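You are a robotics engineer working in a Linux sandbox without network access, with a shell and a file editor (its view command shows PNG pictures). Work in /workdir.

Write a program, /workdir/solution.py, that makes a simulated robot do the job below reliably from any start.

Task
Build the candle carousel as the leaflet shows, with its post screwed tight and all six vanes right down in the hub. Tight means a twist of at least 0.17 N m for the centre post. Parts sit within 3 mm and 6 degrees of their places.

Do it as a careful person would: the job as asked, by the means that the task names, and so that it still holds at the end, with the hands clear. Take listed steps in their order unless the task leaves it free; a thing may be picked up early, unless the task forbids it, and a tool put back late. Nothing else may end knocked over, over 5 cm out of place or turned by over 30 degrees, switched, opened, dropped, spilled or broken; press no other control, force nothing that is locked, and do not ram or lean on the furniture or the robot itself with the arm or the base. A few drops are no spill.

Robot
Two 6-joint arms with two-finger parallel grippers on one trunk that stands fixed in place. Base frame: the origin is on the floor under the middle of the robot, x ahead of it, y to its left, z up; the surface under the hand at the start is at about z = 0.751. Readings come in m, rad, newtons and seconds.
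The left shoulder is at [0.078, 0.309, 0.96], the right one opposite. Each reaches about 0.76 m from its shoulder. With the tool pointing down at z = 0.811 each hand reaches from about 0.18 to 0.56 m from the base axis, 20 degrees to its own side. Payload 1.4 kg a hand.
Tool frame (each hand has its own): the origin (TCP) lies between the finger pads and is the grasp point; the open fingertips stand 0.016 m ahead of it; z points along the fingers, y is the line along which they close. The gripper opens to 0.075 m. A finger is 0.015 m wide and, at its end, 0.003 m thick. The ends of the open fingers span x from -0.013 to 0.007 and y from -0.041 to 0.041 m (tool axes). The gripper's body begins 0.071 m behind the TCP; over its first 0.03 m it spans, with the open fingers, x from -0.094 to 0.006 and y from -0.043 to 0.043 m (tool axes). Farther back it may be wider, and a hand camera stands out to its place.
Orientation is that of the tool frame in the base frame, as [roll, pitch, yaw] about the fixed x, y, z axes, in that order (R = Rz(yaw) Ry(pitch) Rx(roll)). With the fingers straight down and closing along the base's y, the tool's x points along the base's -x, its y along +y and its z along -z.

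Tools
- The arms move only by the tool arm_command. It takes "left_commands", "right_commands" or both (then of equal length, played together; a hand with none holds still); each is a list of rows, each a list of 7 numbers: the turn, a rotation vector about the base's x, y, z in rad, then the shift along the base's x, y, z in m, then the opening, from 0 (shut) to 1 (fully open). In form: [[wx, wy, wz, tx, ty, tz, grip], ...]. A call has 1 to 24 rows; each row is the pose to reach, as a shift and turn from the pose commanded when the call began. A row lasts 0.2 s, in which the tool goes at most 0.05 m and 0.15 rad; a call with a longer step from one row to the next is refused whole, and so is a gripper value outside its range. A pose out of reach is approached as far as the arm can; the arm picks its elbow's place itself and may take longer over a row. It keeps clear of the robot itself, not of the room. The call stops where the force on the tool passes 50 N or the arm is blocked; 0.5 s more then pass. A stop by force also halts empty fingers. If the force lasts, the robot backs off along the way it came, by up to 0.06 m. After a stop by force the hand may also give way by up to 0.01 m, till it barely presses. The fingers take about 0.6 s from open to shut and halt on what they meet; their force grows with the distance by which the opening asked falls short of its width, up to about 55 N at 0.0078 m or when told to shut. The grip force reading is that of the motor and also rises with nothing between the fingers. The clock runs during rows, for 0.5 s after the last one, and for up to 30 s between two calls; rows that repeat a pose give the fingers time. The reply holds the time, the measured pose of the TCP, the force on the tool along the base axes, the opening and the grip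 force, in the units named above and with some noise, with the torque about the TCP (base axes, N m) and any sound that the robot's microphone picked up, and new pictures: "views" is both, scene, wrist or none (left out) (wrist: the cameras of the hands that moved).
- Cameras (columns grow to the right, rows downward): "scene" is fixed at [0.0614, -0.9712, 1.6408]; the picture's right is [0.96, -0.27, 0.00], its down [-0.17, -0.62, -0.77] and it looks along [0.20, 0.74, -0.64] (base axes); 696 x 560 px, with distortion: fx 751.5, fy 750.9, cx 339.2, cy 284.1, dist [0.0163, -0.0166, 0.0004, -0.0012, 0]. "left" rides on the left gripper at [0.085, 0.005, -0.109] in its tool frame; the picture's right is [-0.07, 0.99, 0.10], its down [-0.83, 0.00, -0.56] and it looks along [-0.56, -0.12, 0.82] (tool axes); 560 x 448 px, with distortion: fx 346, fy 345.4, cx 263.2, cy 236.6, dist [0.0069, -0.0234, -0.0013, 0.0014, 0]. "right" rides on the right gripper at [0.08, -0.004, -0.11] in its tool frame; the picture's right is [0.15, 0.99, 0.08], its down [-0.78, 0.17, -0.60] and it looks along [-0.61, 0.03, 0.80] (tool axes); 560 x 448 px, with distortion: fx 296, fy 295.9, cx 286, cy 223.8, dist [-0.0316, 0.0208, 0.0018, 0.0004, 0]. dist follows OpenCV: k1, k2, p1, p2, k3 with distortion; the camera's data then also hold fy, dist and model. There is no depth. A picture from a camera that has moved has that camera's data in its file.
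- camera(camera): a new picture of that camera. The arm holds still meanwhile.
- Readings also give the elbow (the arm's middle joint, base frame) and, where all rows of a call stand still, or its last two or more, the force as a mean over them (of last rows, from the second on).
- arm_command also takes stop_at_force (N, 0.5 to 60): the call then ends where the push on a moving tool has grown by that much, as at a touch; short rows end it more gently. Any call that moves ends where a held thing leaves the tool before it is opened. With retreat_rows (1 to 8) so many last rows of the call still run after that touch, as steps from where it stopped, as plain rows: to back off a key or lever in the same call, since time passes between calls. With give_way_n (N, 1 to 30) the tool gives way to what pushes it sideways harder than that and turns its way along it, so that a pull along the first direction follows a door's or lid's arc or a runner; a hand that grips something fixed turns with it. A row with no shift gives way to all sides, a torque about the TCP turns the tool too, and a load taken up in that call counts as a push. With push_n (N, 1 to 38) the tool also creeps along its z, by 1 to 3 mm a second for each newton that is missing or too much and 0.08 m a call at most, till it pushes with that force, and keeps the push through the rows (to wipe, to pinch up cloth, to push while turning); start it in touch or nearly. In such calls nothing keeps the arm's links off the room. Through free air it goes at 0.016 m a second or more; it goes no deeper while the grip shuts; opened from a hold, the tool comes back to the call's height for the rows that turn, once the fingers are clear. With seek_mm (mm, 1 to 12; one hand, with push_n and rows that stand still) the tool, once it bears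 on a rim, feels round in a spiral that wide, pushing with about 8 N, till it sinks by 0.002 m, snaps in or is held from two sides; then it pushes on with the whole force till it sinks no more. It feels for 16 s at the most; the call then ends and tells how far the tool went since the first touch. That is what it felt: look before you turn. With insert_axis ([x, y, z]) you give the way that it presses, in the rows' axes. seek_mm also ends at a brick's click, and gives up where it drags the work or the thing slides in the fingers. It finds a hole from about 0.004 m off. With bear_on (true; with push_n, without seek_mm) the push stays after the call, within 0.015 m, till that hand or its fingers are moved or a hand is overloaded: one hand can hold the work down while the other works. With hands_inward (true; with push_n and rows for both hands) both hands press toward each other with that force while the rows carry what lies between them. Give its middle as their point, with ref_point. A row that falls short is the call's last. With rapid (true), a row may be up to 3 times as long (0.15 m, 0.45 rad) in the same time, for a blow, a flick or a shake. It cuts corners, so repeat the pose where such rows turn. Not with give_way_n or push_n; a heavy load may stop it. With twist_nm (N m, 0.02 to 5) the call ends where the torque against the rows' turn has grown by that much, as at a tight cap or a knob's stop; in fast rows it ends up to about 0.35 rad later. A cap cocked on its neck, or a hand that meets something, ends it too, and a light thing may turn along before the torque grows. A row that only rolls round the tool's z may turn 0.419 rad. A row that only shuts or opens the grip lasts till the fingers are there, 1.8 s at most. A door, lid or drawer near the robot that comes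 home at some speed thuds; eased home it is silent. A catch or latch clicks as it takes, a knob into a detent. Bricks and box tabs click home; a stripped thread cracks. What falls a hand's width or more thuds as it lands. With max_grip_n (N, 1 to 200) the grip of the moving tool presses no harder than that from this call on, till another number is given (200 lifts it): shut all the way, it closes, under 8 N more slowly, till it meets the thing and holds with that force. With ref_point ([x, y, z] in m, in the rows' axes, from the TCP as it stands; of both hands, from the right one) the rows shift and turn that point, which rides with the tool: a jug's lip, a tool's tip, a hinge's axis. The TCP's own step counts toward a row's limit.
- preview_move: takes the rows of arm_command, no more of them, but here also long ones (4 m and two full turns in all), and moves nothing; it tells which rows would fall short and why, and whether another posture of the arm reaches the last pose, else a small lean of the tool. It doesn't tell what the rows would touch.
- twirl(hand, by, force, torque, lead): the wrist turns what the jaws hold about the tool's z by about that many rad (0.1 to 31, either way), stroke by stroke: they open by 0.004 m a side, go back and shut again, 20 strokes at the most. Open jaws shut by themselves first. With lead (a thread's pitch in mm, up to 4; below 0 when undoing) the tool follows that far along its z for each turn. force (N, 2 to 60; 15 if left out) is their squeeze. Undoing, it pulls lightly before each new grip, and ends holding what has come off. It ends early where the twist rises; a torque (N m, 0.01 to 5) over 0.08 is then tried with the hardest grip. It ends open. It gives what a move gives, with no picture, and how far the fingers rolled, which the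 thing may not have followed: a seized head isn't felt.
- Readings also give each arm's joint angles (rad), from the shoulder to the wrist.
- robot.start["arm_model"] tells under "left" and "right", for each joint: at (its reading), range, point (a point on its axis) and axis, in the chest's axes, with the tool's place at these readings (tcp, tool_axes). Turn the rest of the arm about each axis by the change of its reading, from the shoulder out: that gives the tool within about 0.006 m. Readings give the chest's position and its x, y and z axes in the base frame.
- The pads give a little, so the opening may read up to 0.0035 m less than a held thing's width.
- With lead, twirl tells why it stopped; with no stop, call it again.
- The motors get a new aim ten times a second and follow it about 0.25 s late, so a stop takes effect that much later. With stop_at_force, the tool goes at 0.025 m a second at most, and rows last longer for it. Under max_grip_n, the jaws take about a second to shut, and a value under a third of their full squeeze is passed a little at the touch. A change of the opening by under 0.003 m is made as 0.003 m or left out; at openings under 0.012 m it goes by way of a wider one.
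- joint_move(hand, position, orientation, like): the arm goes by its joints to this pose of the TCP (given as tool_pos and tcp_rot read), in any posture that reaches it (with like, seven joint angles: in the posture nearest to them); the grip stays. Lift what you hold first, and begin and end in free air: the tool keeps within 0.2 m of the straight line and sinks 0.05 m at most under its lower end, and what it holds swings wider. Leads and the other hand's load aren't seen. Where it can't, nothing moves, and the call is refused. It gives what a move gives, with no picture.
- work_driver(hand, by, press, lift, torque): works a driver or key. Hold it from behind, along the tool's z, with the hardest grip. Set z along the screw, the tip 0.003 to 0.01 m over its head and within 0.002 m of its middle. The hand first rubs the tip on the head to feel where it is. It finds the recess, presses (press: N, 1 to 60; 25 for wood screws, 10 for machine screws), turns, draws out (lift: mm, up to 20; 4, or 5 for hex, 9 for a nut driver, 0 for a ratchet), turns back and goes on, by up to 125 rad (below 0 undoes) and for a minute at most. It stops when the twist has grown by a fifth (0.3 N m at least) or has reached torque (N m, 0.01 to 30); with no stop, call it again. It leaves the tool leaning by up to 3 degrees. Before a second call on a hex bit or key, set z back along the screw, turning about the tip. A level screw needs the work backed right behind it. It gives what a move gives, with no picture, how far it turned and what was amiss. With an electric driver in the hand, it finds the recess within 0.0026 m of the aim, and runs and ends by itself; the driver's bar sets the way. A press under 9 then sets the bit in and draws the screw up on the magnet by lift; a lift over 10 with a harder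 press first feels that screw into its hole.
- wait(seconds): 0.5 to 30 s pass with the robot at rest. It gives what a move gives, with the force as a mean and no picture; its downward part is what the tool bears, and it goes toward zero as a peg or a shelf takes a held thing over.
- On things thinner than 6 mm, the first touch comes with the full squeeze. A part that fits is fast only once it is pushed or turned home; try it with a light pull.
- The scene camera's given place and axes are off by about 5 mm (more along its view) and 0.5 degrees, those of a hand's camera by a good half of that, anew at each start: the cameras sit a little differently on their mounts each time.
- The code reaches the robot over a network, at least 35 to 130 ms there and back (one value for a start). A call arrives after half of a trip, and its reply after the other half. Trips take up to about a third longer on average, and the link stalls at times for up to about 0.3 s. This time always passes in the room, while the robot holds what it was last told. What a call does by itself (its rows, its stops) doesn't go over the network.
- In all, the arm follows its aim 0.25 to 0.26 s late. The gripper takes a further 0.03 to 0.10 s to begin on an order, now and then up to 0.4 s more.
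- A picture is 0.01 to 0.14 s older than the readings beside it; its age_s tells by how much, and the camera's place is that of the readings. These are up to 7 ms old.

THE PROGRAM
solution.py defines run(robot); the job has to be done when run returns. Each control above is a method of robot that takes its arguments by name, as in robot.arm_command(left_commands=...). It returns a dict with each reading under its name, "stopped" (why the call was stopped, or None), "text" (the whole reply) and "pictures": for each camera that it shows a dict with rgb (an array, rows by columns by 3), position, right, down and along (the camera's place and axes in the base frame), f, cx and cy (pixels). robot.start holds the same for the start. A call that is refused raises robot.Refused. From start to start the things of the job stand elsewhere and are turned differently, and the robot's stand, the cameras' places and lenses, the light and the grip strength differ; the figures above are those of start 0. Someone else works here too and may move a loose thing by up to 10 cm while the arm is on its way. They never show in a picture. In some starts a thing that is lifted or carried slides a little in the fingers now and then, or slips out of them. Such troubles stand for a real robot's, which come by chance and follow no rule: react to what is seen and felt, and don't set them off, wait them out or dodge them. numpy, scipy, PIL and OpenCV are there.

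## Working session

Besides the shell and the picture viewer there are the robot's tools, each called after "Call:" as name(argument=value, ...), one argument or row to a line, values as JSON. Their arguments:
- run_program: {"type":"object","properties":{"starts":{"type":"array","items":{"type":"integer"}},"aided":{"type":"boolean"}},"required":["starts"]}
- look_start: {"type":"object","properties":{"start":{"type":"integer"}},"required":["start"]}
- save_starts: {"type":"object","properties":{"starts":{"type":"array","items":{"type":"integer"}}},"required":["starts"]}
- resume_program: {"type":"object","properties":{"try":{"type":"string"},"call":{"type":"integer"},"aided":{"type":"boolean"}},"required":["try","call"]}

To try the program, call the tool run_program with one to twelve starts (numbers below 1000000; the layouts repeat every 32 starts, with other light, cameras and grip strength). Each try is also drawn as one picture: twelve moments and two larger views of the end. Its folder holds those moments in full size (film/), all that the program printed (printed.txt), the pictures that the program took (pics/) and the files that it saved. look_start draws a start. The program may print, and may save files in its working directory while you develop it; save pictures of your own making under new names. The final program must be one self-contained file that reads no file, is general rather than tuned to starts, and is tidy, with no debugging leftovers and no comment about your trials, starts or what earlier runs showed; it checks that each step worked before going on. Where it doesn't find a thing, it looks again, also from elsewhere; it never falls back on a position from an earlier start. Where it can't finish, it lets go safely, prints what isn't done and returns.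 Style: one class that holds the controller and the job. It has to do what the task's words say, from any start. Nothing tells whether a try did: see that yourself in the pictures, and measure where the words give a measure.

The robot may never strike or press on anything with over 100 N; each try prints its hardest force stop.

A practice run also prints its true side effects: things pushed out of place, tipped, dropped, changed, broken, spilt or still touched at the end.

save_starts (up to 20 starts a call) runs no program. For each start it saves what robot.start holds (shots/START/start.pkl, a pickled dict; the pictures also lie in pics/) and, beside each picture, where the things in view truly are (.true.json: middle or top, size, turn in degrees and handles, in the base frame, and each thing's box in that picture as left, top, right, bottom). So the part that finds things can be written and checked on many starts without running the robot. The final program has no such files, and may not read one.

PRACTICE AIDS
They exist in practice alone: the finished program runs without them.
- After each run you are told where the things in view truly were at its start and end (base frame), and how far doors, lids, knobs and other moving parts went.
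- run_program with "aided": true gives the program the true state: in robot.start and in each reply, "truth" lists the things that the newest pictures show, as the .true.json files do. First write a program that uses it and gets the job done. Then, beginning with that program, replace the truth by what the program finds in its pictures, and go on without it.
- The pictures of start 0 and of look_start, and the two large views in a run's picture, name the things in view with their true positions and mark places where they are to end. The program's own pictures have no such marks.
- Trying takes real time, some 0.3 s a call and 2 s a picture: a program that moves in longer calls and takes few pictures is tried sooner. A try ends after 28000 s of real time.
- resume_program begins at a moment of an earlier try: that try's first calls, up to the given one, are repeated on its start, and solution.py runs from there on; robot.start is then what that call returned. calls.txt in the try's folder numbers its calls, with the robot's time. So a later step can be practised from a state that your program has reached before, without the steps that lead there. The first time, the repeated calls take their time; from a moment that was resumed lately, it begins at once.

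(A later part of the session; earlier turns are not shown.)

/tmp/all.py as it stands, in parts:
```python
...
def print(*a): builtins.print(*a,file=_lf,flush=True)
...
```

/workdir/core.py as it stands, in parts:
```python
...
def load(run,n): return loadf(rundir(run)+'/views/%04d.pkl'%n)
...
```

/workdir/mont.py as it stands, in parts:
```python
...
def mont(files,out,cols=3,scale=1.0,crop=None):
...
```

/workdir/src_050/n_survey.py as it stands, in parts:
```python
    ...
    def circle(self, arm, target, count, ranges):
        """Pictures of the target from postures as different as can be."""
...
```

Call:
run_program(
  starts=[7009,7043,7077,7111,7147,7183,7218,7254,7290,7326],
)

```text
start 7009: the program ran to its end; ended at 2542 s after 1270 calls; force stops 0; side effects: none; picture: runs/051_start7009/film.png
truly, at the start (base frame, m): carousel base middle [0.499, -0.046, 0.776], turned 3.0 degrees; thin red candle middle [0.433, -0.274, 0.814], turned 108.0 degrees; thin red candle middle [0.435, -0.324, 0.814], turned 75.0 degrees; thin red candle middle [0.437, -0.374, 0.814], turned -18.0 degrees; thin red candle middle [0.439, -0.423, 0.814], turned -76.0 degrees; vane hub middle [0.562, -0.266, 0.783], turned 89.0 degrees; wooden vane middle [0.442, 0.33, 0.791], turned -93.0 degrees; wooden vane middle [0.527, 0.326, 0.791], turned -93.0 degrees; wooden vane middle [0.611, 0.321, 0.791], turned -93.0 degrees; wooden vane middle [0.435, 0.203, 0.791], turned -93.0 degrees; wooden vane middle [0.519, 0.17, 0.777], turned 54.0 degrees; wooden vane middle [0.604, 0.194, 0.791], turned -93.0 degrees; centre post middle [0.61, -0.374, 0.849], turned 104.0 degrees; black bag middle [0.275, 0.787, 0.958], its own corners [[0.13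, 0.601, 0.957], [0.392, 0.583, 0.96], [0.42, 0.981, 0.957], [0.157, 1.0, 0.957]], 100% lying open; mould half middle [0.535, -0.608, 0.813], turned 161.0 degrees; vane board middle [0.523, 0.26, 0.776], turned -93.0 degrees
truly, at the end (base frame, m): carousel base middle [0.441, 0.039, 0.776], turned -129.0 degrees; thin red candle middle [0.39, 0.034, 0.817], turned 167.0 degrees; thin red candle middle [0.493, 0.045, 0.817], turned 125.0 degrees; thin red candle middle [0.447, -0.012, 0.817], turned 1.0 degrees; thin red candle middle [0.436, 0.091, 0.818], turned -138.0 degrees; vane hub middle [0.441, 0.039, 0.932], turned 160.0 degrees; wooden vane middle [0.396, 0.003, 0.944], turned -140.0 degrees; wooden vane middle [0.45, -0.017, 0.946], turned -80.0 degrees; wooden vane middle [0.494, 0.019, 0.947], turned -20.0 degrees; wooden vane middle [0.431, 0.097, 0.944], turned 100.0 degrees; wooden vane middle [0.485, 0.076, 0.946], turned 39.0 degrees; wooden vane middle [0.386, 0.06, 0.943], turned 160.0 degrees; centre post middle [0.441, 0.039, 0.86], turned 169.0 degrees; carousel post board middle [0.52, -0.346, 0.774], turned -88.0 degrees; vane board middle [0.522, 0.26, 0.776], turned -93.0 degrees; mould half middle [0.535, -0.608, 0.813], turned 161.0 degrees
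Setback: the base can't be seen well enough.
Setback: the vane doesn't sit right down.
The carousel is built.

start 7043: the program ran to its end; ended at 1973 s after 1084 calls; force stops 0; side effects: none; picture: runs/051_start7043/film.png
truly, at the start (base frame, m): carousel base middle [0.442, 0.136, 0.776], turned -176.0 degrees; thin red candle middle [0.359, -0.102, 0.816], turned 43.0 degrees; thin red candle middle [0.363, -0.153, 0.816], turned 149.0 degrees; thin red candle middle [0.367, -0.205, 0.816], turned 84.0 degrees; thin red candle middle [0.371, -0.256, 0.816], turned -95.0 degrees; vane hub middle [0.475, -0.064, 0.784], turned -30.0 degrees; wooden vane middle [0.286, 0.458, 0.792], turned -88.0 degrees; wooden vane middle [0.374, 0.461, 0.792], turned -88.0 degrees; wooden vane middle [0.461, 0.465, 0.792], turned -88.0 degrees; wooden vane middle [0.292, 0.326, 0.792], turned -88.0 degrees; wooden vane middle [0.379, 0.329, 0.792], turned -88.0 degrees; wooden vane middle [0.467, 0.333, 0.792], turned -88.0 degrees; centre post middle [0.512, -0.202, 0.852], turned 46.0 degrees; mould half middle [0.532, -0.453, 0.809], turned 92.0 degrees; carousel post board middle [0.452, -0.172, 0.774], turned -85.0 degrees; vane board middle [0.377, 0.393, 0.776], turned -88.0 degrees
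truly, at the end (base frame, m): carousel base middle [0.359, 0.057, 0.776], turned 114.0 degrees; thin red candle middle [0.377, 0.107, 0.82], turned 2.0 degrees; thin red candle middle [0.34, 0.007, 0.819], turned -103.0 degrees; thin red candle middle [0.409, 0.039, 0.82], turned -127.0 degrees; vane hub middle [0.358, 0.057, 0.938], turned -2.0 degrees; wooden vane middle [0.39, 0.107, 0.954], turned 58.0 degrees; wooden vane middle [0.298, 0.059, 0.948], turned 178.0 degrees; wooden vane middle [0.33, 0.11, 0.951], turned 118.0 degrees; wooden vane middle [0.326, 0.006, 0.949], turned -122.0 degrees; wooden vane middle [0.386, 0.004, 0.952], turned -62.0 degrees; wooden vane middle [0.417, 0.054, 0.954], turned -3.0 degrees; centre post middle [0.359, 0.057, 0.863], turned 107.0 degrees; vane board middle [0.377, 0.393, 0.776], turned -88.0 degrees; mould half middle [0.532, -0.453, 0.809], turned 92.0 degrees; carousel post board middle [0.452, -0.172, 0.774], turned -85.0 degrees; wick pin middle [0.614, 0.376, 0.819], turned -85.0 degrees
Setback: the vane doesn't sit right down.
Setback: the vane isn't in the fingers as it was taken.
The carousel is built.

start 7077: the program ran to its end; ended at 2119 s after 1085 calls; force stops 0; side effects: none; picture: runs/051_start7077/film.png
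truly, at the start (base frame, m): carousel base middle [0.369, 0.102, 0.772], turned 16.0 degrees; thin red candle middle [0.327, -0.129, 0.812], turned 55.0 degrees; thin red candle middle [0.336, -0.18, 0.812], turned -112.0 degrees; thin red candle middle [0.344, -0.231, 0.812], turned 55.0 degrees; thin red candle middle [0.352, -0.282, 0.812], turned 86.0 degrees; vane hub middle [0.463, -0.128, 0.78], turned 26.0 degrees; wooden vane middle [0.286, 0.415, 0.778], turned -149.0 degrees; wooden vane middle [0.374, 0.44, 0.788], turned -83.0 degrees; wooden vane middle [0.461, 0.451, 0.788], turned -83.0 degrees; wooden vane middle [0.303, 0.297, 0.788], turned -83.0 degrees; wooden vane middle [0.39, 0.309, 0.788], turned -83.0 degrees; wooden vane middle [0.478, 0.32, 0.788], turned -83.0 degrees; centre post middle [0.48, -0.224, 0.848], turned 38.0 degrees; vane board middle [0.382, 0.372, 0.772], turned -83.0 degrees; carousel post board middle [0.426, -0.192, 0.77], turned -81.0 degrees; carousel leaflet middle [0.668, 0.078, 0.887], turned -86.0 degrees
truly, at the end (base frame, m): carousel base middle [0.364, 0.057, 0.772], turned -22.0 degrees; thin red candle middle [0.342, 0.106, 0.815], turned 56.0 degrees; thin red candle middle [0.413, 0.078, 0.815], turned -43.0 degrees; thin red candle middle [0.385, 0.007, 0.815], turned -167.0 degrees; thin red candle middle [0.315, 0.034, 0.815], turned -154.0 degrees; vane hub middle [0.364, 0.056, 0.933], turned 155.0 degrees; wooden vane middle [0.314, 0.021, 0.945], turned -145.0 degrees; wooden vane middle [0.368, -0.004, 0.945], turned -86.0 degrees; wooden vane middle [0.417, 0.03, 0.947], turned -25.0 degrees; wooden vane middle [0.309, 0.082, 0.947], turned 154.0 degrees; wooden vane middle [0.413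, 0.09, 0.95], turned 34.0 degrees; wooden vane middle [0.359, 0.115, 0.95], turned 94.0 degrees; centre post middle [0.364, 0.057, 0.859], turned -123.0 degrees; vane board middle [0.382, 0.372, 0.772], turned -83.0 degrees; carousel post board middle [0.426, -0.192, 0.77], turned -81.0 degrees
Setback: the vane isn't where it was seen.
The carousel is built.

start 7111: the program ran to its end; ended at 1997 s after 1059 calls; force stops 0; side effects: none; picture: runs/051_start7111/film.png
truly, at the start (base frame, m): carousel base middle [0.396, 0.047, 0.766], turned 124.0 degrees; thin red candle middle [0.356, -0.223, 0.805], turned -74.0 degrees; thin red candle middle [0.36, -0.273, 0.805], turned 36.0 degrees; thin red candle middle [0.365, -0.324, 0.805], turned 35.0 degrees; thin red candle middle [0.369, -0.374, 0.805], turned 154.0 degrees; vane hub middle [0.469, -0.224, 0.773], turned -112.0 degrees; wooden vane middle [0.353, 0.383, 0.761], turned 2.0 degrees; wooden vane middle [0.472, 0.353, 0.767], turned -172.0 degrees; wooden vane middle [0.565, 0.372, 0.781], turned -95.0 degrees; wooden vane middle [0.382, 0.258, 0.781], turned -95.0 degrees; wooden vane middle [0.468, 0.25, 0.781], turned -95.0 degrees; wooden vane middle [0.59, 0.237, 0.767], turned -113.0 degrees; centre post middle [0.532, -0.305, 0.84], turned -178.0 degrees; carousel post board middle [0.448, -0.291, 0.763], turned -85.0 degrees; vane board middle [0.473, 0.312, 0.765], turned -95.0 degrees; black bag middle [0.18, 0.838, 0.947], its own corners [[0.04, 0.648, 0.947], [0.303, 0.637, 0.95], [0.32, 1.036, 0.947], [0.057, 1.047, 0.947]], 100% lying open
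truly, at the end (base frame, m): carousel base middle [0.381, 0.0, 0.766], turned 121.0 degrees; thin red candle middle [0.368, -0.051, 0.808], turned 42.0 degrees; thin red candle middle [0.33, 0.013, 0.808], turned 52.0 degrees; thin red candle middle [0.432, -0.012, 0.808], turned -160.0 degrees; thin red candle middle [0.393, 0.051, 0.808], turned -159.0 degrees; vane hub middle [0.381, 0.0, 0.924], turned -160.0 degrees; wooden vane middle [0.426, -0.037, 0.94], turned -40.0 degrees; wooden vane middle [0.39, 0.059, 0.936], turned 81.0 degrees; wooden vane middle [0.436, 0.021, 0.938], turned 20.0 degrees; wooden vane middle [0.371, -0.058, 0.938], turned -100.0 degrees; wooden vane middle [0.325, -0.02, 0.937], turned -160.0 degrees; wooden vane middle [0.335, 0.038, 0.936], turned 140.0 degrees; centre post middle [0.381, 0.0, 0.851], turned 25.0 degrees; carousel post board middle [0.448, -0.291, 0.763], turned -85.0 degrees; vane board middle [0.473, 0.313, 0.765], turned -95.0 degrees
The carousel is built.

start 7147: the program ran to its end; ended at 1913 s after 1026 calls; force stops 0; side effects: none; picture: runs/051_start7147/film.png
truly, at the start (base frame, m): carousel base middle [0.455, 0.1, 0.759], turned 171.0 degrees; thin red candle middle [0.35, -0.14, 0.795], turned 47.0 degrees; thin red candle middle [0.352, -0.187, 0.795], turned 178.0 degrees; thin red candle middle [0.354, -0.233, 0.795], turned 16.0 degrees; thin red candle middle [0.356, -0.28, 0.795], turned 42.0 degrees; vane hub middle [0.438, -0.107, 0.766], turned -55.0 degrees; wooden vane middle [0.416, 0.497, 0.774], turned -105.0 degrees; wooden vane middle [0.492, 0.477, 0.774], turned -105.0 degrees; wooden vane middle [0.569, 0.456, 0.774], turned -105.0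 degrees; wooden vane middle [0.385, 0.382, 0.774], turned -105.0 degrees; wooden vane middle [0.462, 0.361, 0.774], turned -105.0 degrees; wooden vane middle [0.538, 0.341, 0.774], turned -105.0 degrees; centre post middle [0.516, -0.235, 0.827], turned 139.0 degrees; carousel post board middle [0.432, -0.207, 0.757], turned -88.0 degrees; vane board middle [0.476, 0.417, 0.759], turned -105.0 degrees; black bag middle [0.188, 0.944, 0.942], its own corners [[0.045, 0.758, 0.942], [0.307, 0.741, 0.944], [0.332, 1.14, 0.942], [0.069, 1.156, 0.942]], 100% lying open
truly, at the end (base frame, m): carousel base middle [0.359, 0.025, 0.759], turned 100.0 degrees; thin red candle middle [0.387, 0.065, 0.798], turned 5.0 degrees; thin red candle middle [0.332, -0.015, 0.798], turned -66.0 degrees; thin red candle middle [0.399, -0.002, 0.798], turned 173.0 degrees; thin red candle middle [0.32, 0.053, 0.798], turned 144.0 degrees; vane hub middle [0.359, 0.025, 0.905], turned -150.0 degrees; wooden vane middle [0.407, -0.002, 0.915], turned -30.0 degrees; wooden vane middle [0.313, -0.002, 0.918], turned -150.0 degrees; wooden vane middle [0.36, -0.029, 0.916], turned -90.0 degrees; wooden vane middle [0.407, 0.052, 0.917], turned 30.0 degrees; wooden vane middle [0.313, 0.051, 0.92], turned 151.0 degrees; wooden vane middle [0.359, 0.079, 0.919], turned 91.0 degrees; centre post middle [0.359, 0.025, 0.838], turned 19.0 degrees; carousel post board middle [0.432, -0.207, 0.757], turned -87.0 degrees; mould half middle [0.557, -0.455, 0.791], turned 59.0 degrees
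The carousel is built.

start 7183: the program ran to its end; ended at 2815 s after 1393 calls; force stops 0; side effects: none; picture: runs/051_start7183/film.png
truly, at the start (base frame, m): carousel base middle [0.496, -0.044, 0.77], turned -50.0 degrees; thin red candle middle [0.446, -0.279, 0.807], turned -84.0 degrees; thin red candle middle [0.447, -0.327, 0.807], turned -68.0 degrees; thin red candle middle [0.448, -0.376, 0.807], turned -51.0 degrees; thin red candle middle [0.45, -0.425, 0.807], turned -71.0 degrees; vane hub middle [0.572, -0.251, 0.777], turned -3.0 degrees; wooden vane middle [0.423, 0.294, 0.765], turned -65.0 degrees; wooden vane middle [0.547, 0.289, 0.785], turned -92.0 degrees; wooden vane middle [0.63, 0.286, 0.785], turned -92.0 degrees; wooden vane middle [0.46, 0.167, 0.785], turned -92.0 degrees; wooden vane middle [0.543, 0.164, 0.785], turned -92.0 degrees; wooden vane middle [0.626, 0.162, 0.785], turned -92.0 degrees; centre post middle [0.614, -0.379, 0.841], turned -19.0 degrees; black bag middle [0.258, 0.772, 0.952], its own corners [[0.117, 0.584, 0.952], [0.38, 0.571, 0.954], [0.399, 0.97, 0.951], [0.136, 0.983, 0.951]], 100% lying open; vane board middle [0.545, 0.224, 0.769], turned -92.0 degrees; carousel post board middle [0.531, -0.35, 0.767], turned -89.0 degrees
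truly, at the end (base frame, m): carousel base middle [0.443, 0.003, 0.77], turned -153.0 degrees; thin red candle middle [0.395, 0.018, 0.811], turned -78.0 degrees; thin red candle middle [0.459, 0.051, 0.811], turned -95.0 degrees; thin red candle middle [0.491, -0.013, 0.811], turned 104.0 degrees; thin red candle middle [0.427, -0.045, 0.81], turned -54.0 degrees; vane hub middle [0.443, 0.003, 0.922], turned 90.0 degrees; wooden vane middle [0.393, 0.032, 0.933], turned 150.0 degrees; wooden vane middle [0.442, -0.053, 0.937], turned -91.0 degrees; wooden vane middle [0.491, -0.025, 0.938], turned -31.0 degrees; wooden vane middle [0.443, 0.06, 0.933], turned 89.0 degrees; wooden vane middle [0.492, 0.032, 0.936], turned 30.0 degrees; wooden vane middle [0.393, -0.025, 0.935], turned -150.0 degrees; centre post middle [0.443, 0.003, 0.852], turned 81.0 degrees; carousel post board middle [0.531, -0.35, 0.767], turned -89.0 degrees; vane board middle [0.545, 0.224, 0.769], turned -92.0 degrees; black bag middle [0.258, 0.772, 0.952], its own corners [[0.117, 0.584, 0.952], [0.38, 0.571, 0.954], [0.399, 0.97, 0.951], [0.136, 0.983, 0.951]], 100% lying open
Setback: the fingers missed the vane.
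Setback: the fingers don't get round the vane.
The carousel is built.

start 7218: the program ran to its end; ended at 2571 s after 1309 calls; force stops 0; side effects: none; picture: runs/051_start7218/film.png
truly, at the start (base frame, m): carousel base middle [0.464, 0.076, 0.776], turned -77.0 degrees; thin red candle middle [0.36, -0.139, 0.814], turned 85.0 degrees; thin red candle middle [0.366, -0.188, 0.814], turned 32.0 degrees; thin red candle middle [0.372, -0.236, 0.814], turned 139.0 degrees; thin red candle middle [0.378, -0.285, 0.814], turned -108.0 degrees; vane hub middle [0.482, -0.097, 0.783], turned -151.0 degrees; wooden vane middle [0.394, 0.482, 0.791], turned -102.0 degrees; wooden vane middle [0.468, 0.421, 0.787], turned -166.0 degrees; wooden vane middle [0.557, 0.446, 0.791], turned -102.0 degrees; wooden vane middle [0.367, 0.359, 0.791], turned -102.0 degrees; wooden vane middle [0.447, 0.28, 0.772], turned -108.0 degrees; wooden vane middle [0.53, 0.323, 0.791], turned -102.0 degrees; centre post middle [0.523, -0.25, 0.848], turned -91.0 degrees; carousel post board middle [0.452, -0.202, 0.773], turned -83.0 degrees; vane board middle [0.462, 0.4, 0.775], turned -102.0 degrees
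truly, at the end (base frame, m): carousel base middle [0.383, 0.026, 0.776], turned -79.0 degrees; thin red candle middle [0.354, -0.016, 0.817], turned 179.0 degrees; thin red candle middle [0.426, -0.003, 0.817], turned 176.0 degrees; thin red candle middle [0.34, 0.055, 0.817], turned -128.0 degrees; thin red candle middle [0.412, 0.069, 0.817], turned -84.0 degrees; vane hub middle [0.383, 0.026, 0.93], turned 96.0 degrees; wooden vane middle [0.436, 0.003, 0.94], turned -23.0 degrees; wooden vane middle [0.429, 0.06, 0.943], turned 37.0 degrees; wooden vane middle [0.331, 0.049, 0.946], turned 156.0 degrees; wooden vane middle [0.377, 0.082, 0.945], turned 96.0 degrees; wooden vane middle [0.389, -0.031, 0.94], turned -84.0 degrees; wooden vane middle [0.337, -0.008, 0.943], turned -144.0 degrees; centre post middle [0.383, 0.026, 0.859], turned 51.0 degrees; vane board middle [0.462, 0.4, 0.775], turned -102.0 degrees; carousel post board middle [0.452, -0.202, 0.773], turned -83.0 degrees
Setback: the base isn't where it was seen.
Setback: stopped in row 6 (left hand): the held thing left the tool; the commanded pose is now the measured one.
Setback: the fingers don't get round the vane.
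Setback: the vane doesn't sit right down.
The carousel is built.

start 7254: the program ran to its end; ended at 2092 s after 1075 calls; force stops 0; side effects: none; picture: runs/051_start7254/film.png
truly, at the start (base frame, m): carousel base middle [0.522, 0.144, 0.768], turned -179.0 degrees; thin red candle middle [0.452, -0.156, 0.804], turned 144.0 degrees; thin red candle middle [0.468, -0.2, 0.804], turned 85.0 degrees; thin red candle middle [0.485, -0.243, 0.804], turned -120.0 degrees; thin red candle middle [0.501, -0.287, 0.804], turned 20.0 degrees; vane hub middle [0.519, -0.087, 0.774], turned 39.0 degrees; wooden vane middle [0.411, 0.53, 0.764], turned 162.0 degrees; wooden vane middle [0.524, 0.508, 0.782], turned -104.0 degrees; wooden vane middle [0.601, 0.489, 0.782], turned -104.0 degrees; wooden vane middle [0.418, 0.413, 0.782], turned -104.0 degrees; wooden vane middle [0.495, 0.393, 0.782], turned -104.0 degrees; wooden vane middle [0.572, 0.374, 0.782], turned -104.0 degrees; centre post middle [0.636, -0.208, 0.836], turned 104.0 degrees; wick pin middle [0.304, 0.674, 0.81], turned -158.0 degrees; vane board middle [0.509, 0.449, 0.767], turned -104.0 degrees; carousel post board middle [0.551, -0.194, 0.766], turned -69.0 degrees
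truly, at the end (base frame, m): carousel base middle [0.46, 0.095, 0.768], turned 142.0 degrees; thin red candle middle [0.454, 0.143, 0.806], turned 134.0 degrees; thin red candle middle [0.412, 0.089, 0.806], turned 146.0 degrees; thin red candle middle [0.465, 0.047, 0.806], turned -19.0 degrees; thin red candle middle [0.508, 0.1, 0.807], turned 150.0 degrees; vane hub middle [0.46, 0.094, 0.913], turned 165.0 degrees; wooden vane middle [0.474, 0.042, 0.926], turned -75.0 degrees; wooden vane middle [0.446, 0.147, 0.925], turned 105.0 degrees; wooden vane middle [0.408, 0.108, 0.926], turned 165.0 degrees; wooden vane middle [0.422, 0.056, 0.925], turned -135.0 degrees; wooden vane middle [0.512, 0.081, 0.926], turned -15.0 degrees; wooden vane middle [0.498, 0.133, 0.925], turned 45.0 degrees; centre post middle [0.46, 0.095, 0.846], turned -60.0 degrees; vane board middle [0.509, 0.449, 0.767], turned -104.0 degrees; carousel post board middle [0.551, -0.193, 0.766], turned -69.0 degrees; mould half middle [0.683, -0.397, 0.805], turned 15.0 degrees
The carousel is built.

start 7290: the program ran to its end; ended at 2427 s after 1246 calls; force stops 0; side effects: none; picture: runs/051_start7290/film.png
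truly, at the start (base frame, m): carousel base middle [0.496, 0.14, 0.769], turned 157.0 degrees; thin red candle middle [0.383, -0.119, 0.808], turned -40.0 degrees; thin red candle middle [0.386, -0.169, 0.808], turned 130.0 degrees; thin red candle middle [0.389, -0.219, 0.808], turned -76.0 degrees; thin red candle middle [0.391, -0.269, 0.808], turned -177.0 degrees; vane hub middle [0.506, -0.076, 0.776], turned 6.0 degrees; wooden vane middle [0.374, 0.454, 0.764], turned 19.0 degrees; wooden vane middle [0.525, 0.451, 0.785], turned -99.0 degrees; wooden vane middle [0.609, 0.438, 0.785], turned -99.0 degrees; wooden vane middle [0.421, 0.342, 0.77], turned -34.0 degrees; wooden vane middle [0.504, 0.325, 0.785], turned -99.0 degrees; wooden vane middle [0.588, 0.311, 0.785], turned -99.0 degrees; centre post middle [0.536, -0.246, 0.842], turned -15.0 degrees; carousel post board middle [0.472, -0.189, 0.767], turned -87.0 degrees; vane board middle [0.514, 0.386, 0.769], turned -99.0 degrees; black bag middle [0.204, 0.937, 0.951], its own corners [[0.065, 0.747, 0.95], [0.328, 0.737, 0.953], [0.344, 1.136, 0.95], [0.081, 1.146, 0.95]], 100% lying open
truly, at the end (base frame, m): carousel base middle [0.399, 0.024, 0.769], turned 78.0 degrees; thin red candle middle [0.428, -0.019, 0.811], turned 86.0 degrees; thin red candle middle [0.371, 0.068, 0.811], turned -51.0 degrees; thin red candle middle [0.443, 0.053, 0.811], turned -22.0 degrees; vane hub middle [0.399, 0.024, 0.925], turned 142.0 degrees; wooden vane middle [0.454, 0.046, 0.937], turned 22.0 degrees; wooden vane middle [0.392, -0.033, 0.938], turned -98.0 degrees; wooden vane middle [0.346, 0.003, 0.941], turned -159.0 degrees; wooden vane middle [0.446, -0.012, 0.936], turned -38.0 degrees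; wooden vane middle [0.408, 0.082, 0.939], turned 82.0 degrees; wooden vane middle [0.354, 0.061, 0.941], turned 141.0 degrees; centre post middle [0.399, 0.024, 0.853], turned -48.0 degrees; vane board middle [0.509, 0.387, 0.769], turned -101.0 degrees; carousel post board middle [0.472, -0.189, 0.767], turned -87.0 degrees
Setback: the vane doesn't sit right down.
Setback: the vane sticks.
Setback: the vane or its seat isn't where it should be.
Setback: no seat can be reached with the vane.
The carousel is built.

start 7326: the program ran to its end; ended at 2609 s after 1295 calls; force stops 0; side effects: none; picture: runs/051_start7326/film.png
truly, at the start (base frame, m): carousel base middle [0.515, 0.125, 0.776], turned 111.0 degrees; thin red candle middle [0.444, -0.079, 0.816], turned -26.0 degrees; thin red candle middle [0.442, -0.13, 0.816], turned -159.0 degrees; thin red candle middle [0.44, -0.182, 0.816], turned -170.0 degrees; thin red candle middle [0.438, -0.233, 0.816], turned -163.0 degrees; vane hub middle [0.552, -0.08, 0.783], turned -132.0 degrees; wooden vane middle [0.471, 0.497, 0.792], turned -99.0 degrees; wooden vane middle [0.557, 0.483, 0.792], turned -99.0 degrees; wooden vane middle [0.679, 0.481, 0.777], turned -115.0 degrees; wooden vane middle [0.45, 0.368, 0.792], turned -99.0 degrees; wooden vane middle [0.535, 0.353, 0.792], turned -99.0 degrees; wooden vane middle [0.621, 0.339, 0.792], turned -99.0 degrees; centre post middle [0.607, -0.193, 0.851], turned -161.0 degrees; mould half middle [0.538, -0.447, 0.808], turned -8.0 degrees; vane board middle [0.546, 0.416, 0.776], turned -99.0 degrees; carousel post board middle [0.528, -0.159, 0.774], turned -92.0 degrees
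truly, at the end (base frame, m): carousel base middle [0.457, 0.092, 0.776], turned 42.0 degrees; thin red candle middle [0.459, 0.145, 0.819], turned 145.0 degrees; thin red candle middle [0.454, 0.039, 0.819], turned -96.0 degrees; thin red candle middle [0.509, 0.089, 0.819], turned -39.0 degrees; vane hub middle [0.457, 0.092, 0.936], turned 154.0 degrees; wooden vane middle [0.452, 0.151, 0.95], turned 95.0 degrees; wooden vane middle [0.408, 0.058, 0.949], turned -145.0 degrees; wooden vane middle [0.51, 0.066, 0.949], turned -26.0 degrees; wooden vane middle [0.403, 0.118, 0.949], turned 155.0 degrees; wooden vane middle [0.506, 0.126, 0.95], turned 35.0 degrees; wooden vane middle [0.461, 0.033, 0.949], turned -86.0 degrees; centre post middle [0.457, 0.092, 0.862], turned -94.0 degrees; mould half middle [0.538, -0.447, 0.808], turned -8.0 degrees; vane board middle [0.546, 0.416, 0.776], turned -100.0 degrees; carousel post board middle [0.528, -0.159, 0.774], turned -92.0 degrees
Setback: the fingers don't get round the vane.
Setback: the fingers don't get round the vane.
The carousel is built.
```

```bash
cd /workdir && export OMP_NUM_THREADS=1 && cat > t2.py <<'E'
import numpy as np
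D={7009:([0.441,0.039,0.776],[0.441,0.039,0.86],[0.441, 0.039, 0.932],160,[[0.396,0.003,0.944,-140],[0.45,-0.017,0.946,-80],[0.494,0.019,0.947,-20],[0.431,0.097,0.944,100],[0.485,0.076,0.946,39],[0.386,0.06,0.943,160]],.849),
7043:([0.359,0.057,0.776],[0.359,0.057,0.863],[0.358,0.057,0.938],-2,[[0.39,0.107,0.954,58],[0.298,0.059,0.948,178],[0.33,0.11,0.951,118],[0.326,0.006,0.949,-122],[0.386,0.004,0.952,-62],[0.417,0.054,0.954,-3]],.852),
7077:([0.364,0.057,0.772],[0.364,0.057,0.859],[0.364,0.056,0.933],155,[[0.314,0.021,0.945,-145],[0.368,-0.004,0.945,-86],[0.417,0.03,0.947,-25],[0.309,0.082,0.947,154],[0.413,0.09,0.95,34],[0.359,0.115,0.95,94]],.848),
7111:([0.381,0,0.766],[0.381,0,0.851],[0.381,0,0.924],-160,[[0.426,-0.037,0.94,-40],[0.39,0.059,0.936,81],[0.436,0.021,0.938,20],[0.371,-0.058,0.938,-100],[0.325,-0.02,0.937,-160],[0.335,0.038,0.936,140]],.84),
7147:([0.359,0.025,0.759],[0.359,0.025,0.838],[0.359,0.025,0.905],-150,[[0.407,-0.002,0.915,-30],[0.313,-0.002,0.918,-150],[0.36,-0.029,0.916,-90],[0.407,0.052,0.917,30],[0.313,0.051,0.92,151],[0.359,0.079,0.919,91]],.827),
7183:([0.443,0.003,0.77],[0.443,0.003,0.852],[0.443,0.003,0.922],90,[[0.393,0.032,0.933,150],[0.442,-0.053,0.937,-91],[0.491,-0.025,0.938,-31],[0.443,0.06,0.933,89],[0.492,0.032,0.936,30],[0.393,-0.025,0.935,-150]],.841),
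7218:([0.383,0.026,0.776],[0.383,0.026,0.859],[0.383,0.026,0.93],96,[[0.436,0.003,0.94,-23],[0.429,0.06,0.943,37],[0.331,0.049,0.946,156],[0.377,0.082,0.945,96],[0.389,-0.031,0.94,-84],[0.337,-0.008,0.943,-144]],.848),
7254:([0.46,0.095,0.768],[0.46,0.095,0.846],[0.46,0.094,0.913],165,[[0.474,0.042,0.926,-75],[0.446,0.147,0.925,105],[0.408,0.108,0.926,165],[0.422,0.056,0.925,-135],[0.512,0.081,0.926,-15],[0.498,0.133,0.925,45]],.836),
7290:([0.399,0.024,0.769],[0.399,0.024,0.853],[0.399,0.024,0.925],142,[[0.454,0.046,0.937,22],[0.392,-0.033,0.938,-98],[0.346,0.003,0.941,-159],[0.446,-0.012,0.936,-38],[0.408,0.082,0.939,82],[0.354,0.061,0.941,141]],.842),
7326:([0.457,0.092,0.776],[0.457,0.092,0.862],[0.457,0.092,0.936],154,[[0.452,0.151,0.95,95],[0.408,0.058,0.949,-145],[0.51,0.066,0.949,-26],[0.403,0.118,0.949,155],[0.506,0.126,0.95,35],[0.461,0.033,0.949,-86]],.851)}
for s,(b,p,h,y,V,_) in D.items():
    V=np.array(V);d=V[:,:3]-h;A=np.c_[d[:,:2],np.ones(6)];c=np.linalg.lstsq(A,d[:,2],rcond=None)[0]
    r=np.hypot(*d[:,:2].T).mean();k=r/.0539
    print(s,'scale %.2f'%k,'tilt %.1f'%np.degrees(np.hypot(*c[:2])),'vane over hub %.1f'%(c[2]*1e3/k),'res',((d[:,2]-A@c)*1e3).round(1),'yaw',((V[:,3]-y+30)%60-30).round(),'post %.1f hub %.1f'%((p[2]-b[2])*1e3/k,(h[2]-b[2])*1e3/k))
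E
python3 t2.py; ls runs/051_start7043 runs/051_start7043/film; cat runs/051_start7290/printed.txt; cat mont.py
```

```text
7009 scale 1.07 tilt 2.0 vane over hub 12.2 res [-0. -0.  0. -0. -0.  0.] yaw [ 0.  0.  0.  0. -1.  0.] post 78.5 hub 145.7
7043 scale 1.11 tilt 3.1 vane over hub 12.0 res [ 0.2 -0.3  0.2  0.2  0.1 -0.3] yaw [ 0.  0.  0.  0.  0. -1.] post 78.5 hub 146.1
7077 scale 1.11 tilt 2.7 vane over hub 12.9 res [ 0.2  0.2 -0.3 -0.4  0.2  0.2] yaw [ 0. -1.  0. -1. -1. -1.] post 78.2 hub 144.7
7111 scale 1.10 tilt 1.8 vane over hub 12.3 res [ 0.7 -0.3 -0.2 -0.7  0.2  0.3] yaw [0. 1. 0. 0. 0. 0.] post 77.5 hub 144.0
7147 scale 1.00 tilt 2.5 vane over hub 12.5 res [-0.2 -0.2  0.2  0.2  0.2 -0.2] yaw [0. 0. 0. 0. 1. 1.] post 78.8 hub 145.6
7183 scale 1.05 tilt 2.7 vane over hub 12.7 res [ 0.2 -0.3  0.2 -0.3  0.2  0.2] yaw [ 0. -1. -1. -1.  0.  0.] post 77.9 hub 144.3
7218 scale 1.06 tilt 3.2 vane over hub 12.1 res [ 0.   0.3  0.3 -0.5 -0.2  0. ] yaw [1. 1. 0. 0. 0. 0.] post 78.3 hub 145.3
7254 scale 1.00 tilt 0.4 vane over hub 12.5 res [ 0.2 -0.2  0.7 -0.7  0.3 -0.3] yaw [0. 0. 0. 0. 0. 0.] post 77.8 hub 144.6
7290 scale 1.08 tilt 2.6 vane over hub 12.7 res [ 0.3 -0.2  0.3 -0.2 -0.2 -0.2] yaw [ 0.  0. -1.  0.  0. -1.] post 77.7 hub 144.2
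7326 scale 1.10 tilt 0.6 vane over hub 12.1 res [ 0.2  0.2 -0.3 -0.3  0.2  0.2] yaw [1. 1. 0. 1. 1. 0.] post 78.0 hub 145.1
runs/051_start7043:
calls.txt
film
film.png
pics
printed.txt
solution.py

runs/051_start7043/film:
00_0s.png
01_56s.png
02_113s.png
03_195s.png
04_322s.png
05_498s.png
06_686s.png
07_945s.png
08_1168s.png
09_1437s.png
10_1681s.png
11_1973s.png
Setback: the vane doesn't sit right down.
Setback: the vane sticks.
Setback: the vane or its seat isn't where it should be.
Setback: no seat can be reached with the vane.
The carousel is built.
import sys,cv2,numpy as np
def mont(files,out,cols=3,scale=1.0,crop=None):
    ims=[]
    for f in files:
        im=cv2.imread(f) if isinstance(f,str) else f
        if crop: im=im[crop[1]:crop[3],crop[0]:crop[2]]
        im=cv2.resize(im,None,fx=scale,fy=scale,interpolation=cv2.INTER_CUBIC if scale>1 else cv2.INTER_AREA)
        if isinstance(f,str): cv2.putText(im,f[-28:],(2,12),0,0.4,(0,255,255),1)
        ims.append(im)
    h=max(i.shape[0] for i in ims);w=max(i.shape[1] for i in ims)
    rows=(len(ims)+cols-1)//cols
    M=np.zeros((rows*h,cols*w,3),np.uint8)
    for k,i in enumerate(ims): M[k//cols*h:k//cols*h+i.shape[0],k%cols*w:k%cols*w+i.shape[1]]=i
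    cv2.imwrite(out,M)
if __name__=='__main__':
    mont(sys.argv[4:],sys.argv[1],int(sys.argv[2]),float(sys.argv[3]))
```

View /workdir/runs/051_start7290/film.png

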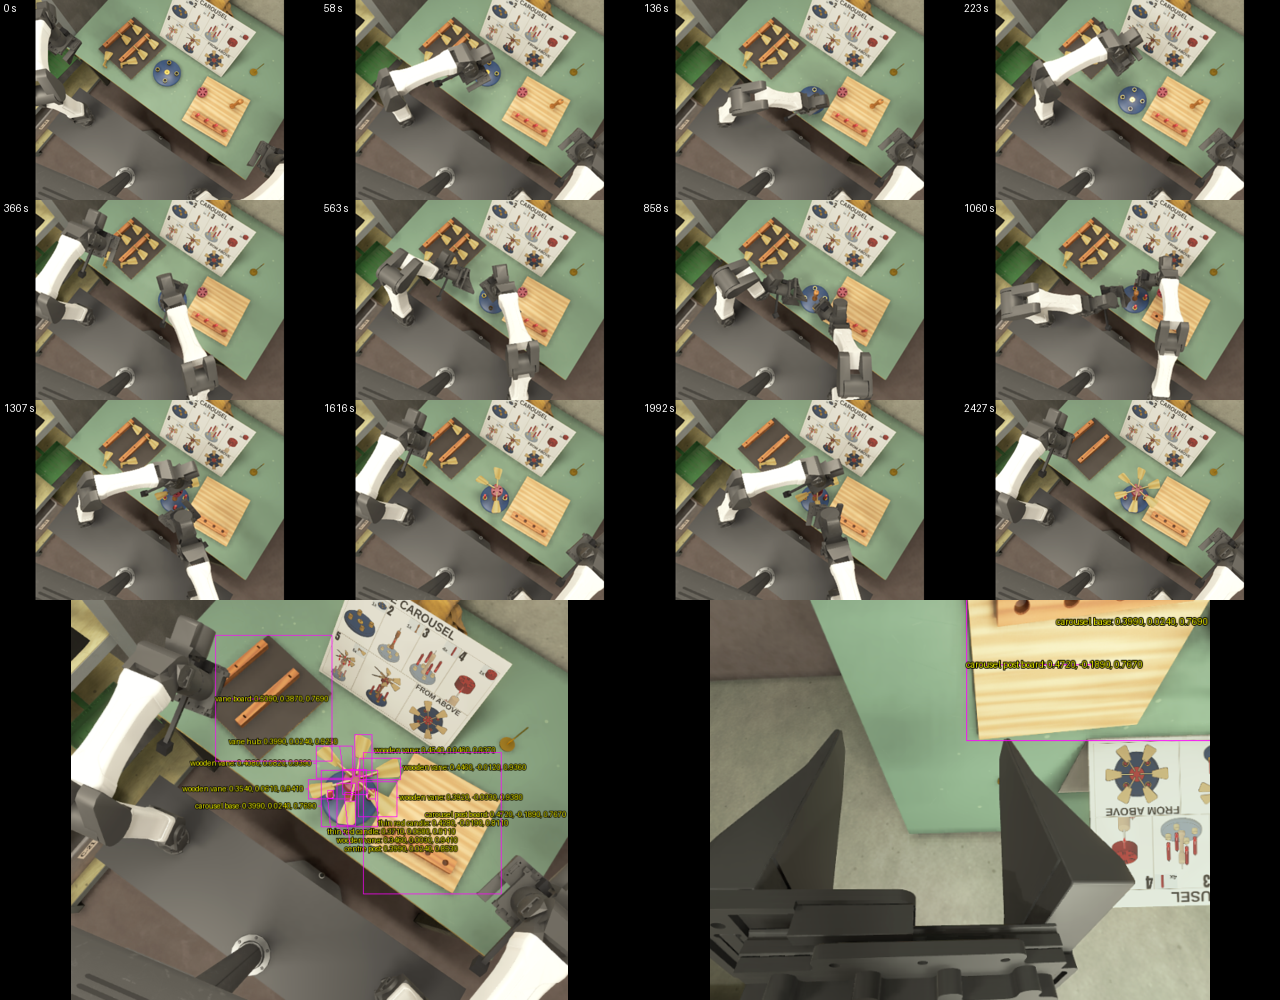

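```bash
cd /workdir && export OMP_NUM_THREADS=1 && python3 - <<'E'
import glob,os
from mont import mont
F=[]
for s in (7043,7290,7326):
    P=sorted(glob.glob('runs/051_start%d/pics/*.png'%s),key=lambda f:int(os.path.basename(f).split('_')[0]))
    print(s,len(P),P[-2:])
    F+=P[-2:]
mont(F,'v/end3.png',2,1.0)
F=[sorted(glob.glob('runs/051_start%d/film/*.png'%s))[-1] for s in (7009, 7043, 7077, 7111, 7147, 7183, 7218, 7254, 7290, 7326)]
mont(F,'v/end10.png',4,0.8,(130,60,610,470))
E
```

```text
7043 437 ['runs/051_start7043/pics/1145_left.png', 'runs/051_start7043/pics/1146_right.png']
7290 486 ['runs/051_start7290/pics/1310_left.png', 'runs/051_start7290/pics/1311_right.png']
7326 477 ['runs/051_start7326/pics/1362_left.png', 'runs/051_start7326/pics/1363_right.png']
```

View /workdir/v/end3.png

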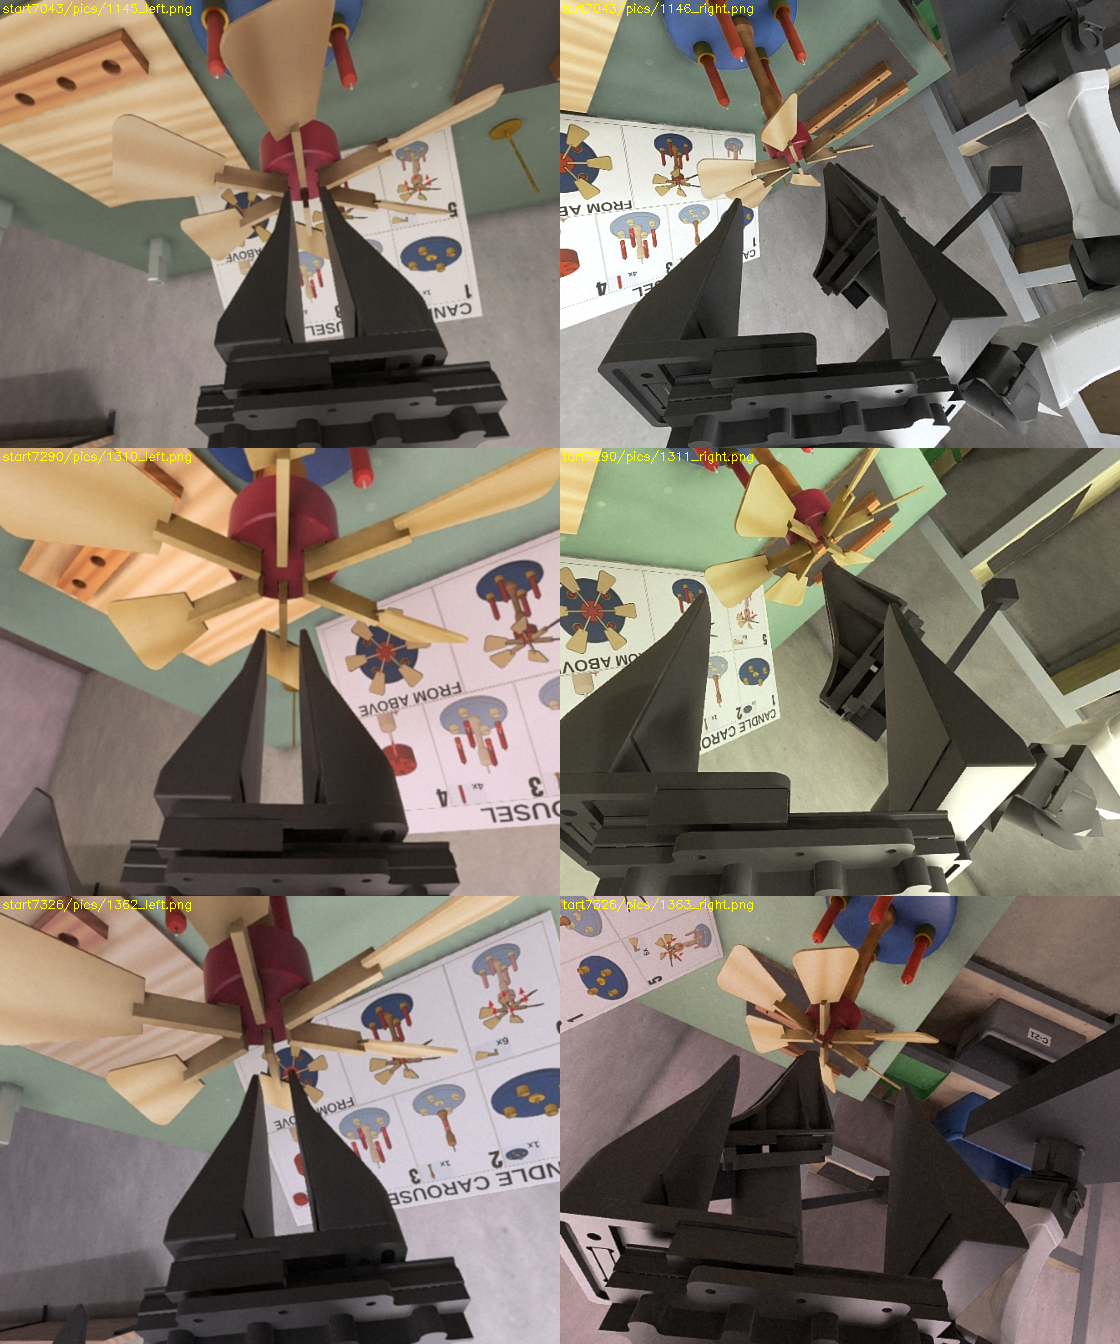

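View /workdir/v/end10.png

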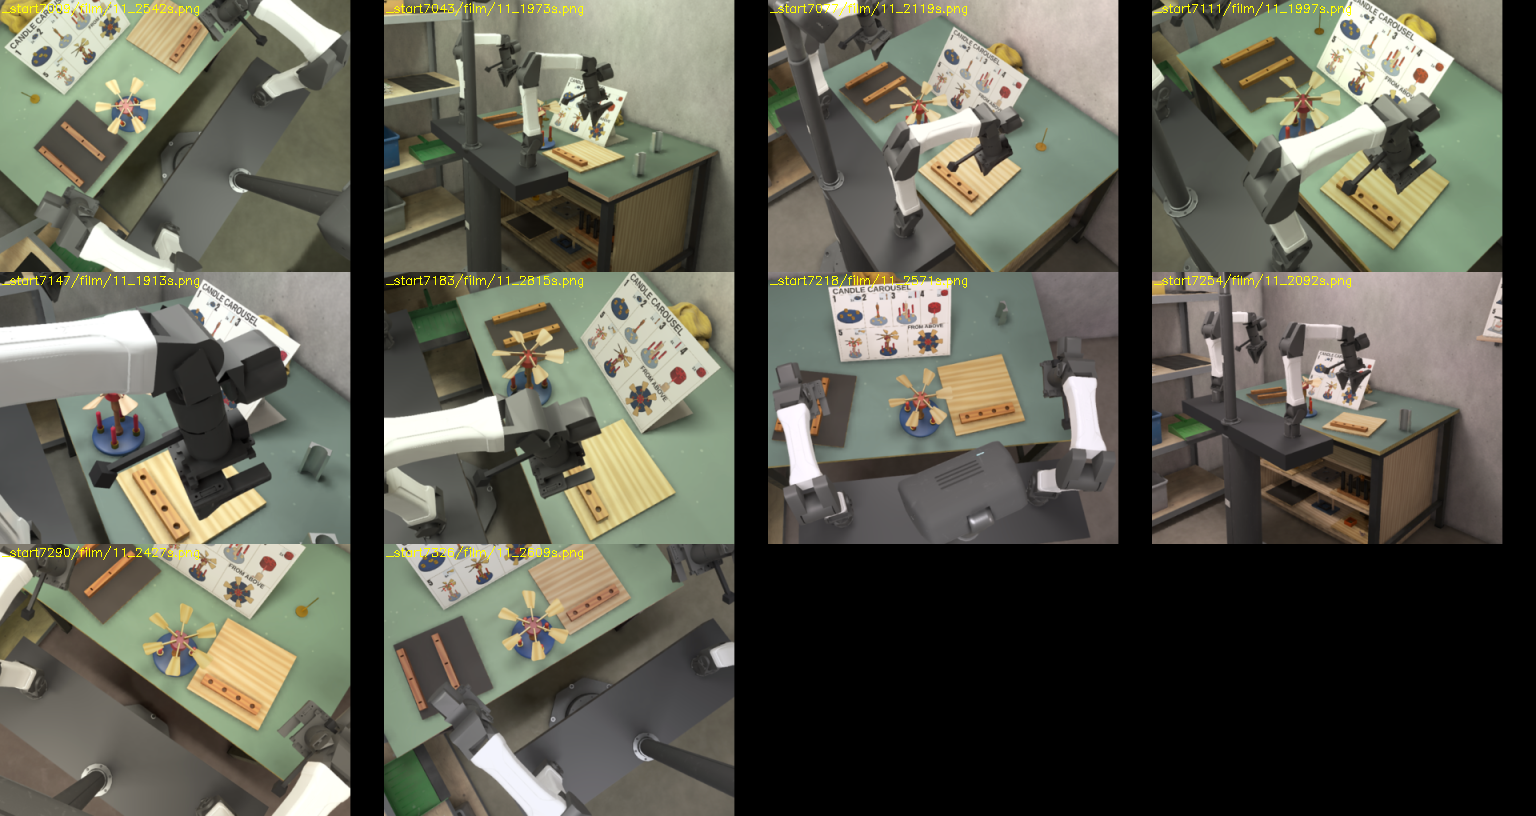

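```bash
cd /workdir && export OMP_NUM_THREADS=1 && python3 - <<'E'
import glob,os,json,cv2,numpy as np
from mont import mont
F=[]
for s,p in ((7290,(0.356,-0.005,0.811)),(7326,(0.405,0.095,0.819))):
    P=sorted(glob.glob('runs/051_start%d/pics/*.png'%s),key=lambda f:int(os.path.basename(f).split('_')[0]))
    n=0;last=None
    for f in P[::-1]:
        j=json.load(open(f[:-3]+'json'));d=np.array(p)-j['position'];z=d@j['along'];fx=j.get('f',j.get('fx'))
        u,v=j['cx']+fx*(d@j['right'])/z,j['cy']+fx*(d@j['down'])/z
        if z>0 and 50<u<510 and 50<v<200 and (last is None or np.linalg.norm(last-j['position'])>0.05):
            last=np.array(j['position']);im=cv2.imread(f);cv2.circle(im,(int(u),int(v)),30,(0,255,0),1);cv2.putText(im,f[9:]+' of '+os.path.basename(P[-1]),(2,290),0,.5,(0,255,255));F.append(im[:300]);n+=1
            if n==3:break
mont(F,'v/c4.png',3,0.9)
E
head -5 runs/051_start7218/calls.txt | cut -c1-250; grep -n -i "wait\|thud\|left the" runs/051_start7218/calls.txt | cut -c1-250; grep -n -i "wait\|thud\|left the" runs/051_start7043/calls.txt | cut -c1-250; grep -c -i "thud\|crack" runs/051_*/calls.txt
```

```text
1 3.1 s arm_command
2 4.5 s arm_command
3 4.6 s camera
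4 8.7 s arm_command
5 8.8 s camera
59:59 115.2 s wait
1022:1022 1952.9 s wait
1091:1091 2119.8 s wait
1237:1237 2428.7 s wait
780:780 1407.8 s wait
872:872 1592.2 s wait
runs/051_start7009/calls.txt:0
runs/051_start7043/calls.txt:0
runs/051_start7077/calls.txt:0
runs/051_start7111/calls.txt:0
runs/051_start7147/calls.txt:0
runs/051_start7183/calls.txt:0
runs/051_start7218/calls.txt:0
runs/051_start7254/calls.txt:0
runs/051_start7290/calls.txt:0
runs/051_start7326/calls.txt:0
```

View /workdir/v/c4.png

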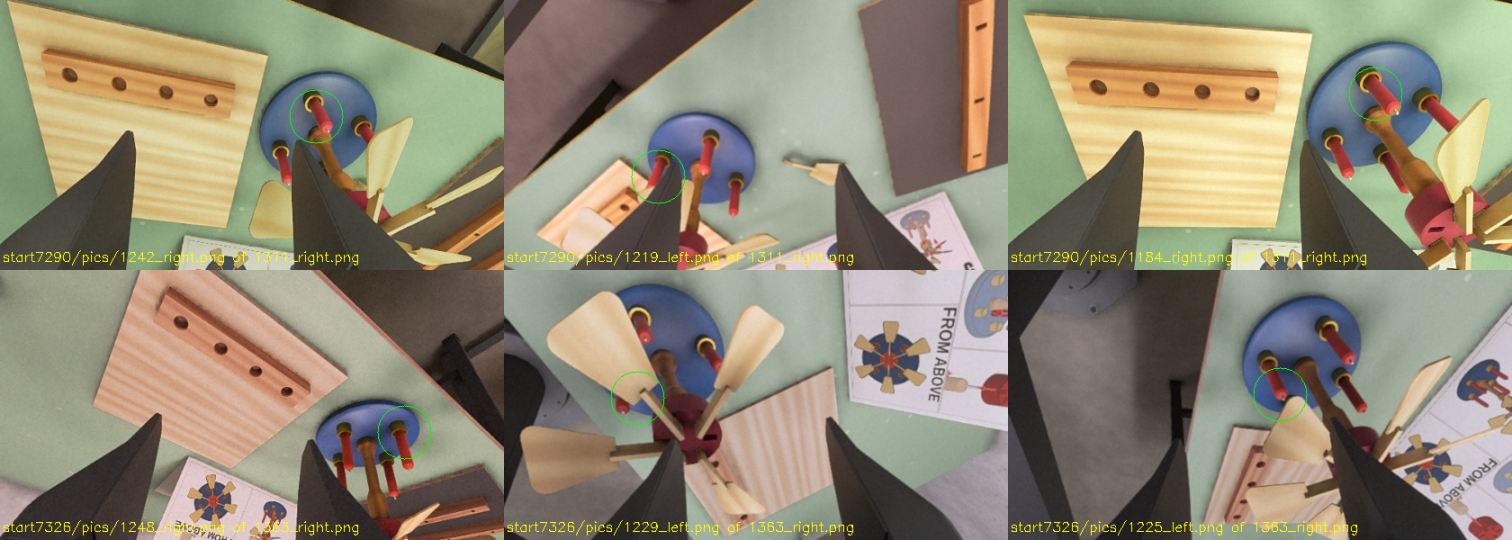

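```bash
cd /workdir && export OMP_NUM_THREADS=1 && python3 - <<'E'
import glob,os,json,cv2,numpy as np
from mont import mont
F=[]
for s,c in ((7218,1022),(7043,872),(7218,59)):
    L=[l.split() for l in open('runs/051_start%d/calls.txt'%s)]
    P=sorted(glob.glob('runs/051_start%d/pics/*.png'%s),key=lambda f:int(os.path.basename(f).split('_')[0]))[3:]
    k=sum(l[3]=='camera' for l in L[:c]);print(s,len(P),sum(l[3]=='camera' for l in L),[' '.join(l[1:]) for l in L[c-9:c]])
    F+=[P[k-2],P[k-1],P[k+(1 if c>100 else 0)]]
mont(F,'v/sl.png',3,0.85)
E
```

```text
7218 515 515 ['1934.6 s arm_command', '1937.4 s arm_command', '1940.2 s arm_command', '1942.8 s arm_command', '1945.6 s arm_command', '1948.4 s arm_command', '1948.5 s camera', '1950.8 s arm_command', '1952.9 s wait']
7043 434 434 ['1573.3 s arm_command', '1576.2 s arm_command', '1579.0 s arm_command', '1581.7 s arm_command', '1584.3 s arm_command', '1587.1 s arm_command', '1589.9 s arm_command', '1590.0 s camera', '1592.2 s wait']
7218 515 515 ['81.0 s camera', '84.9 s arm_command', '85.0 s camera', '86.9 s arm_command', '87.0 s camera', '91.9 s arm_command', '112.6 s arm_command', '112.7 s camera', '115.2 s wait']
```

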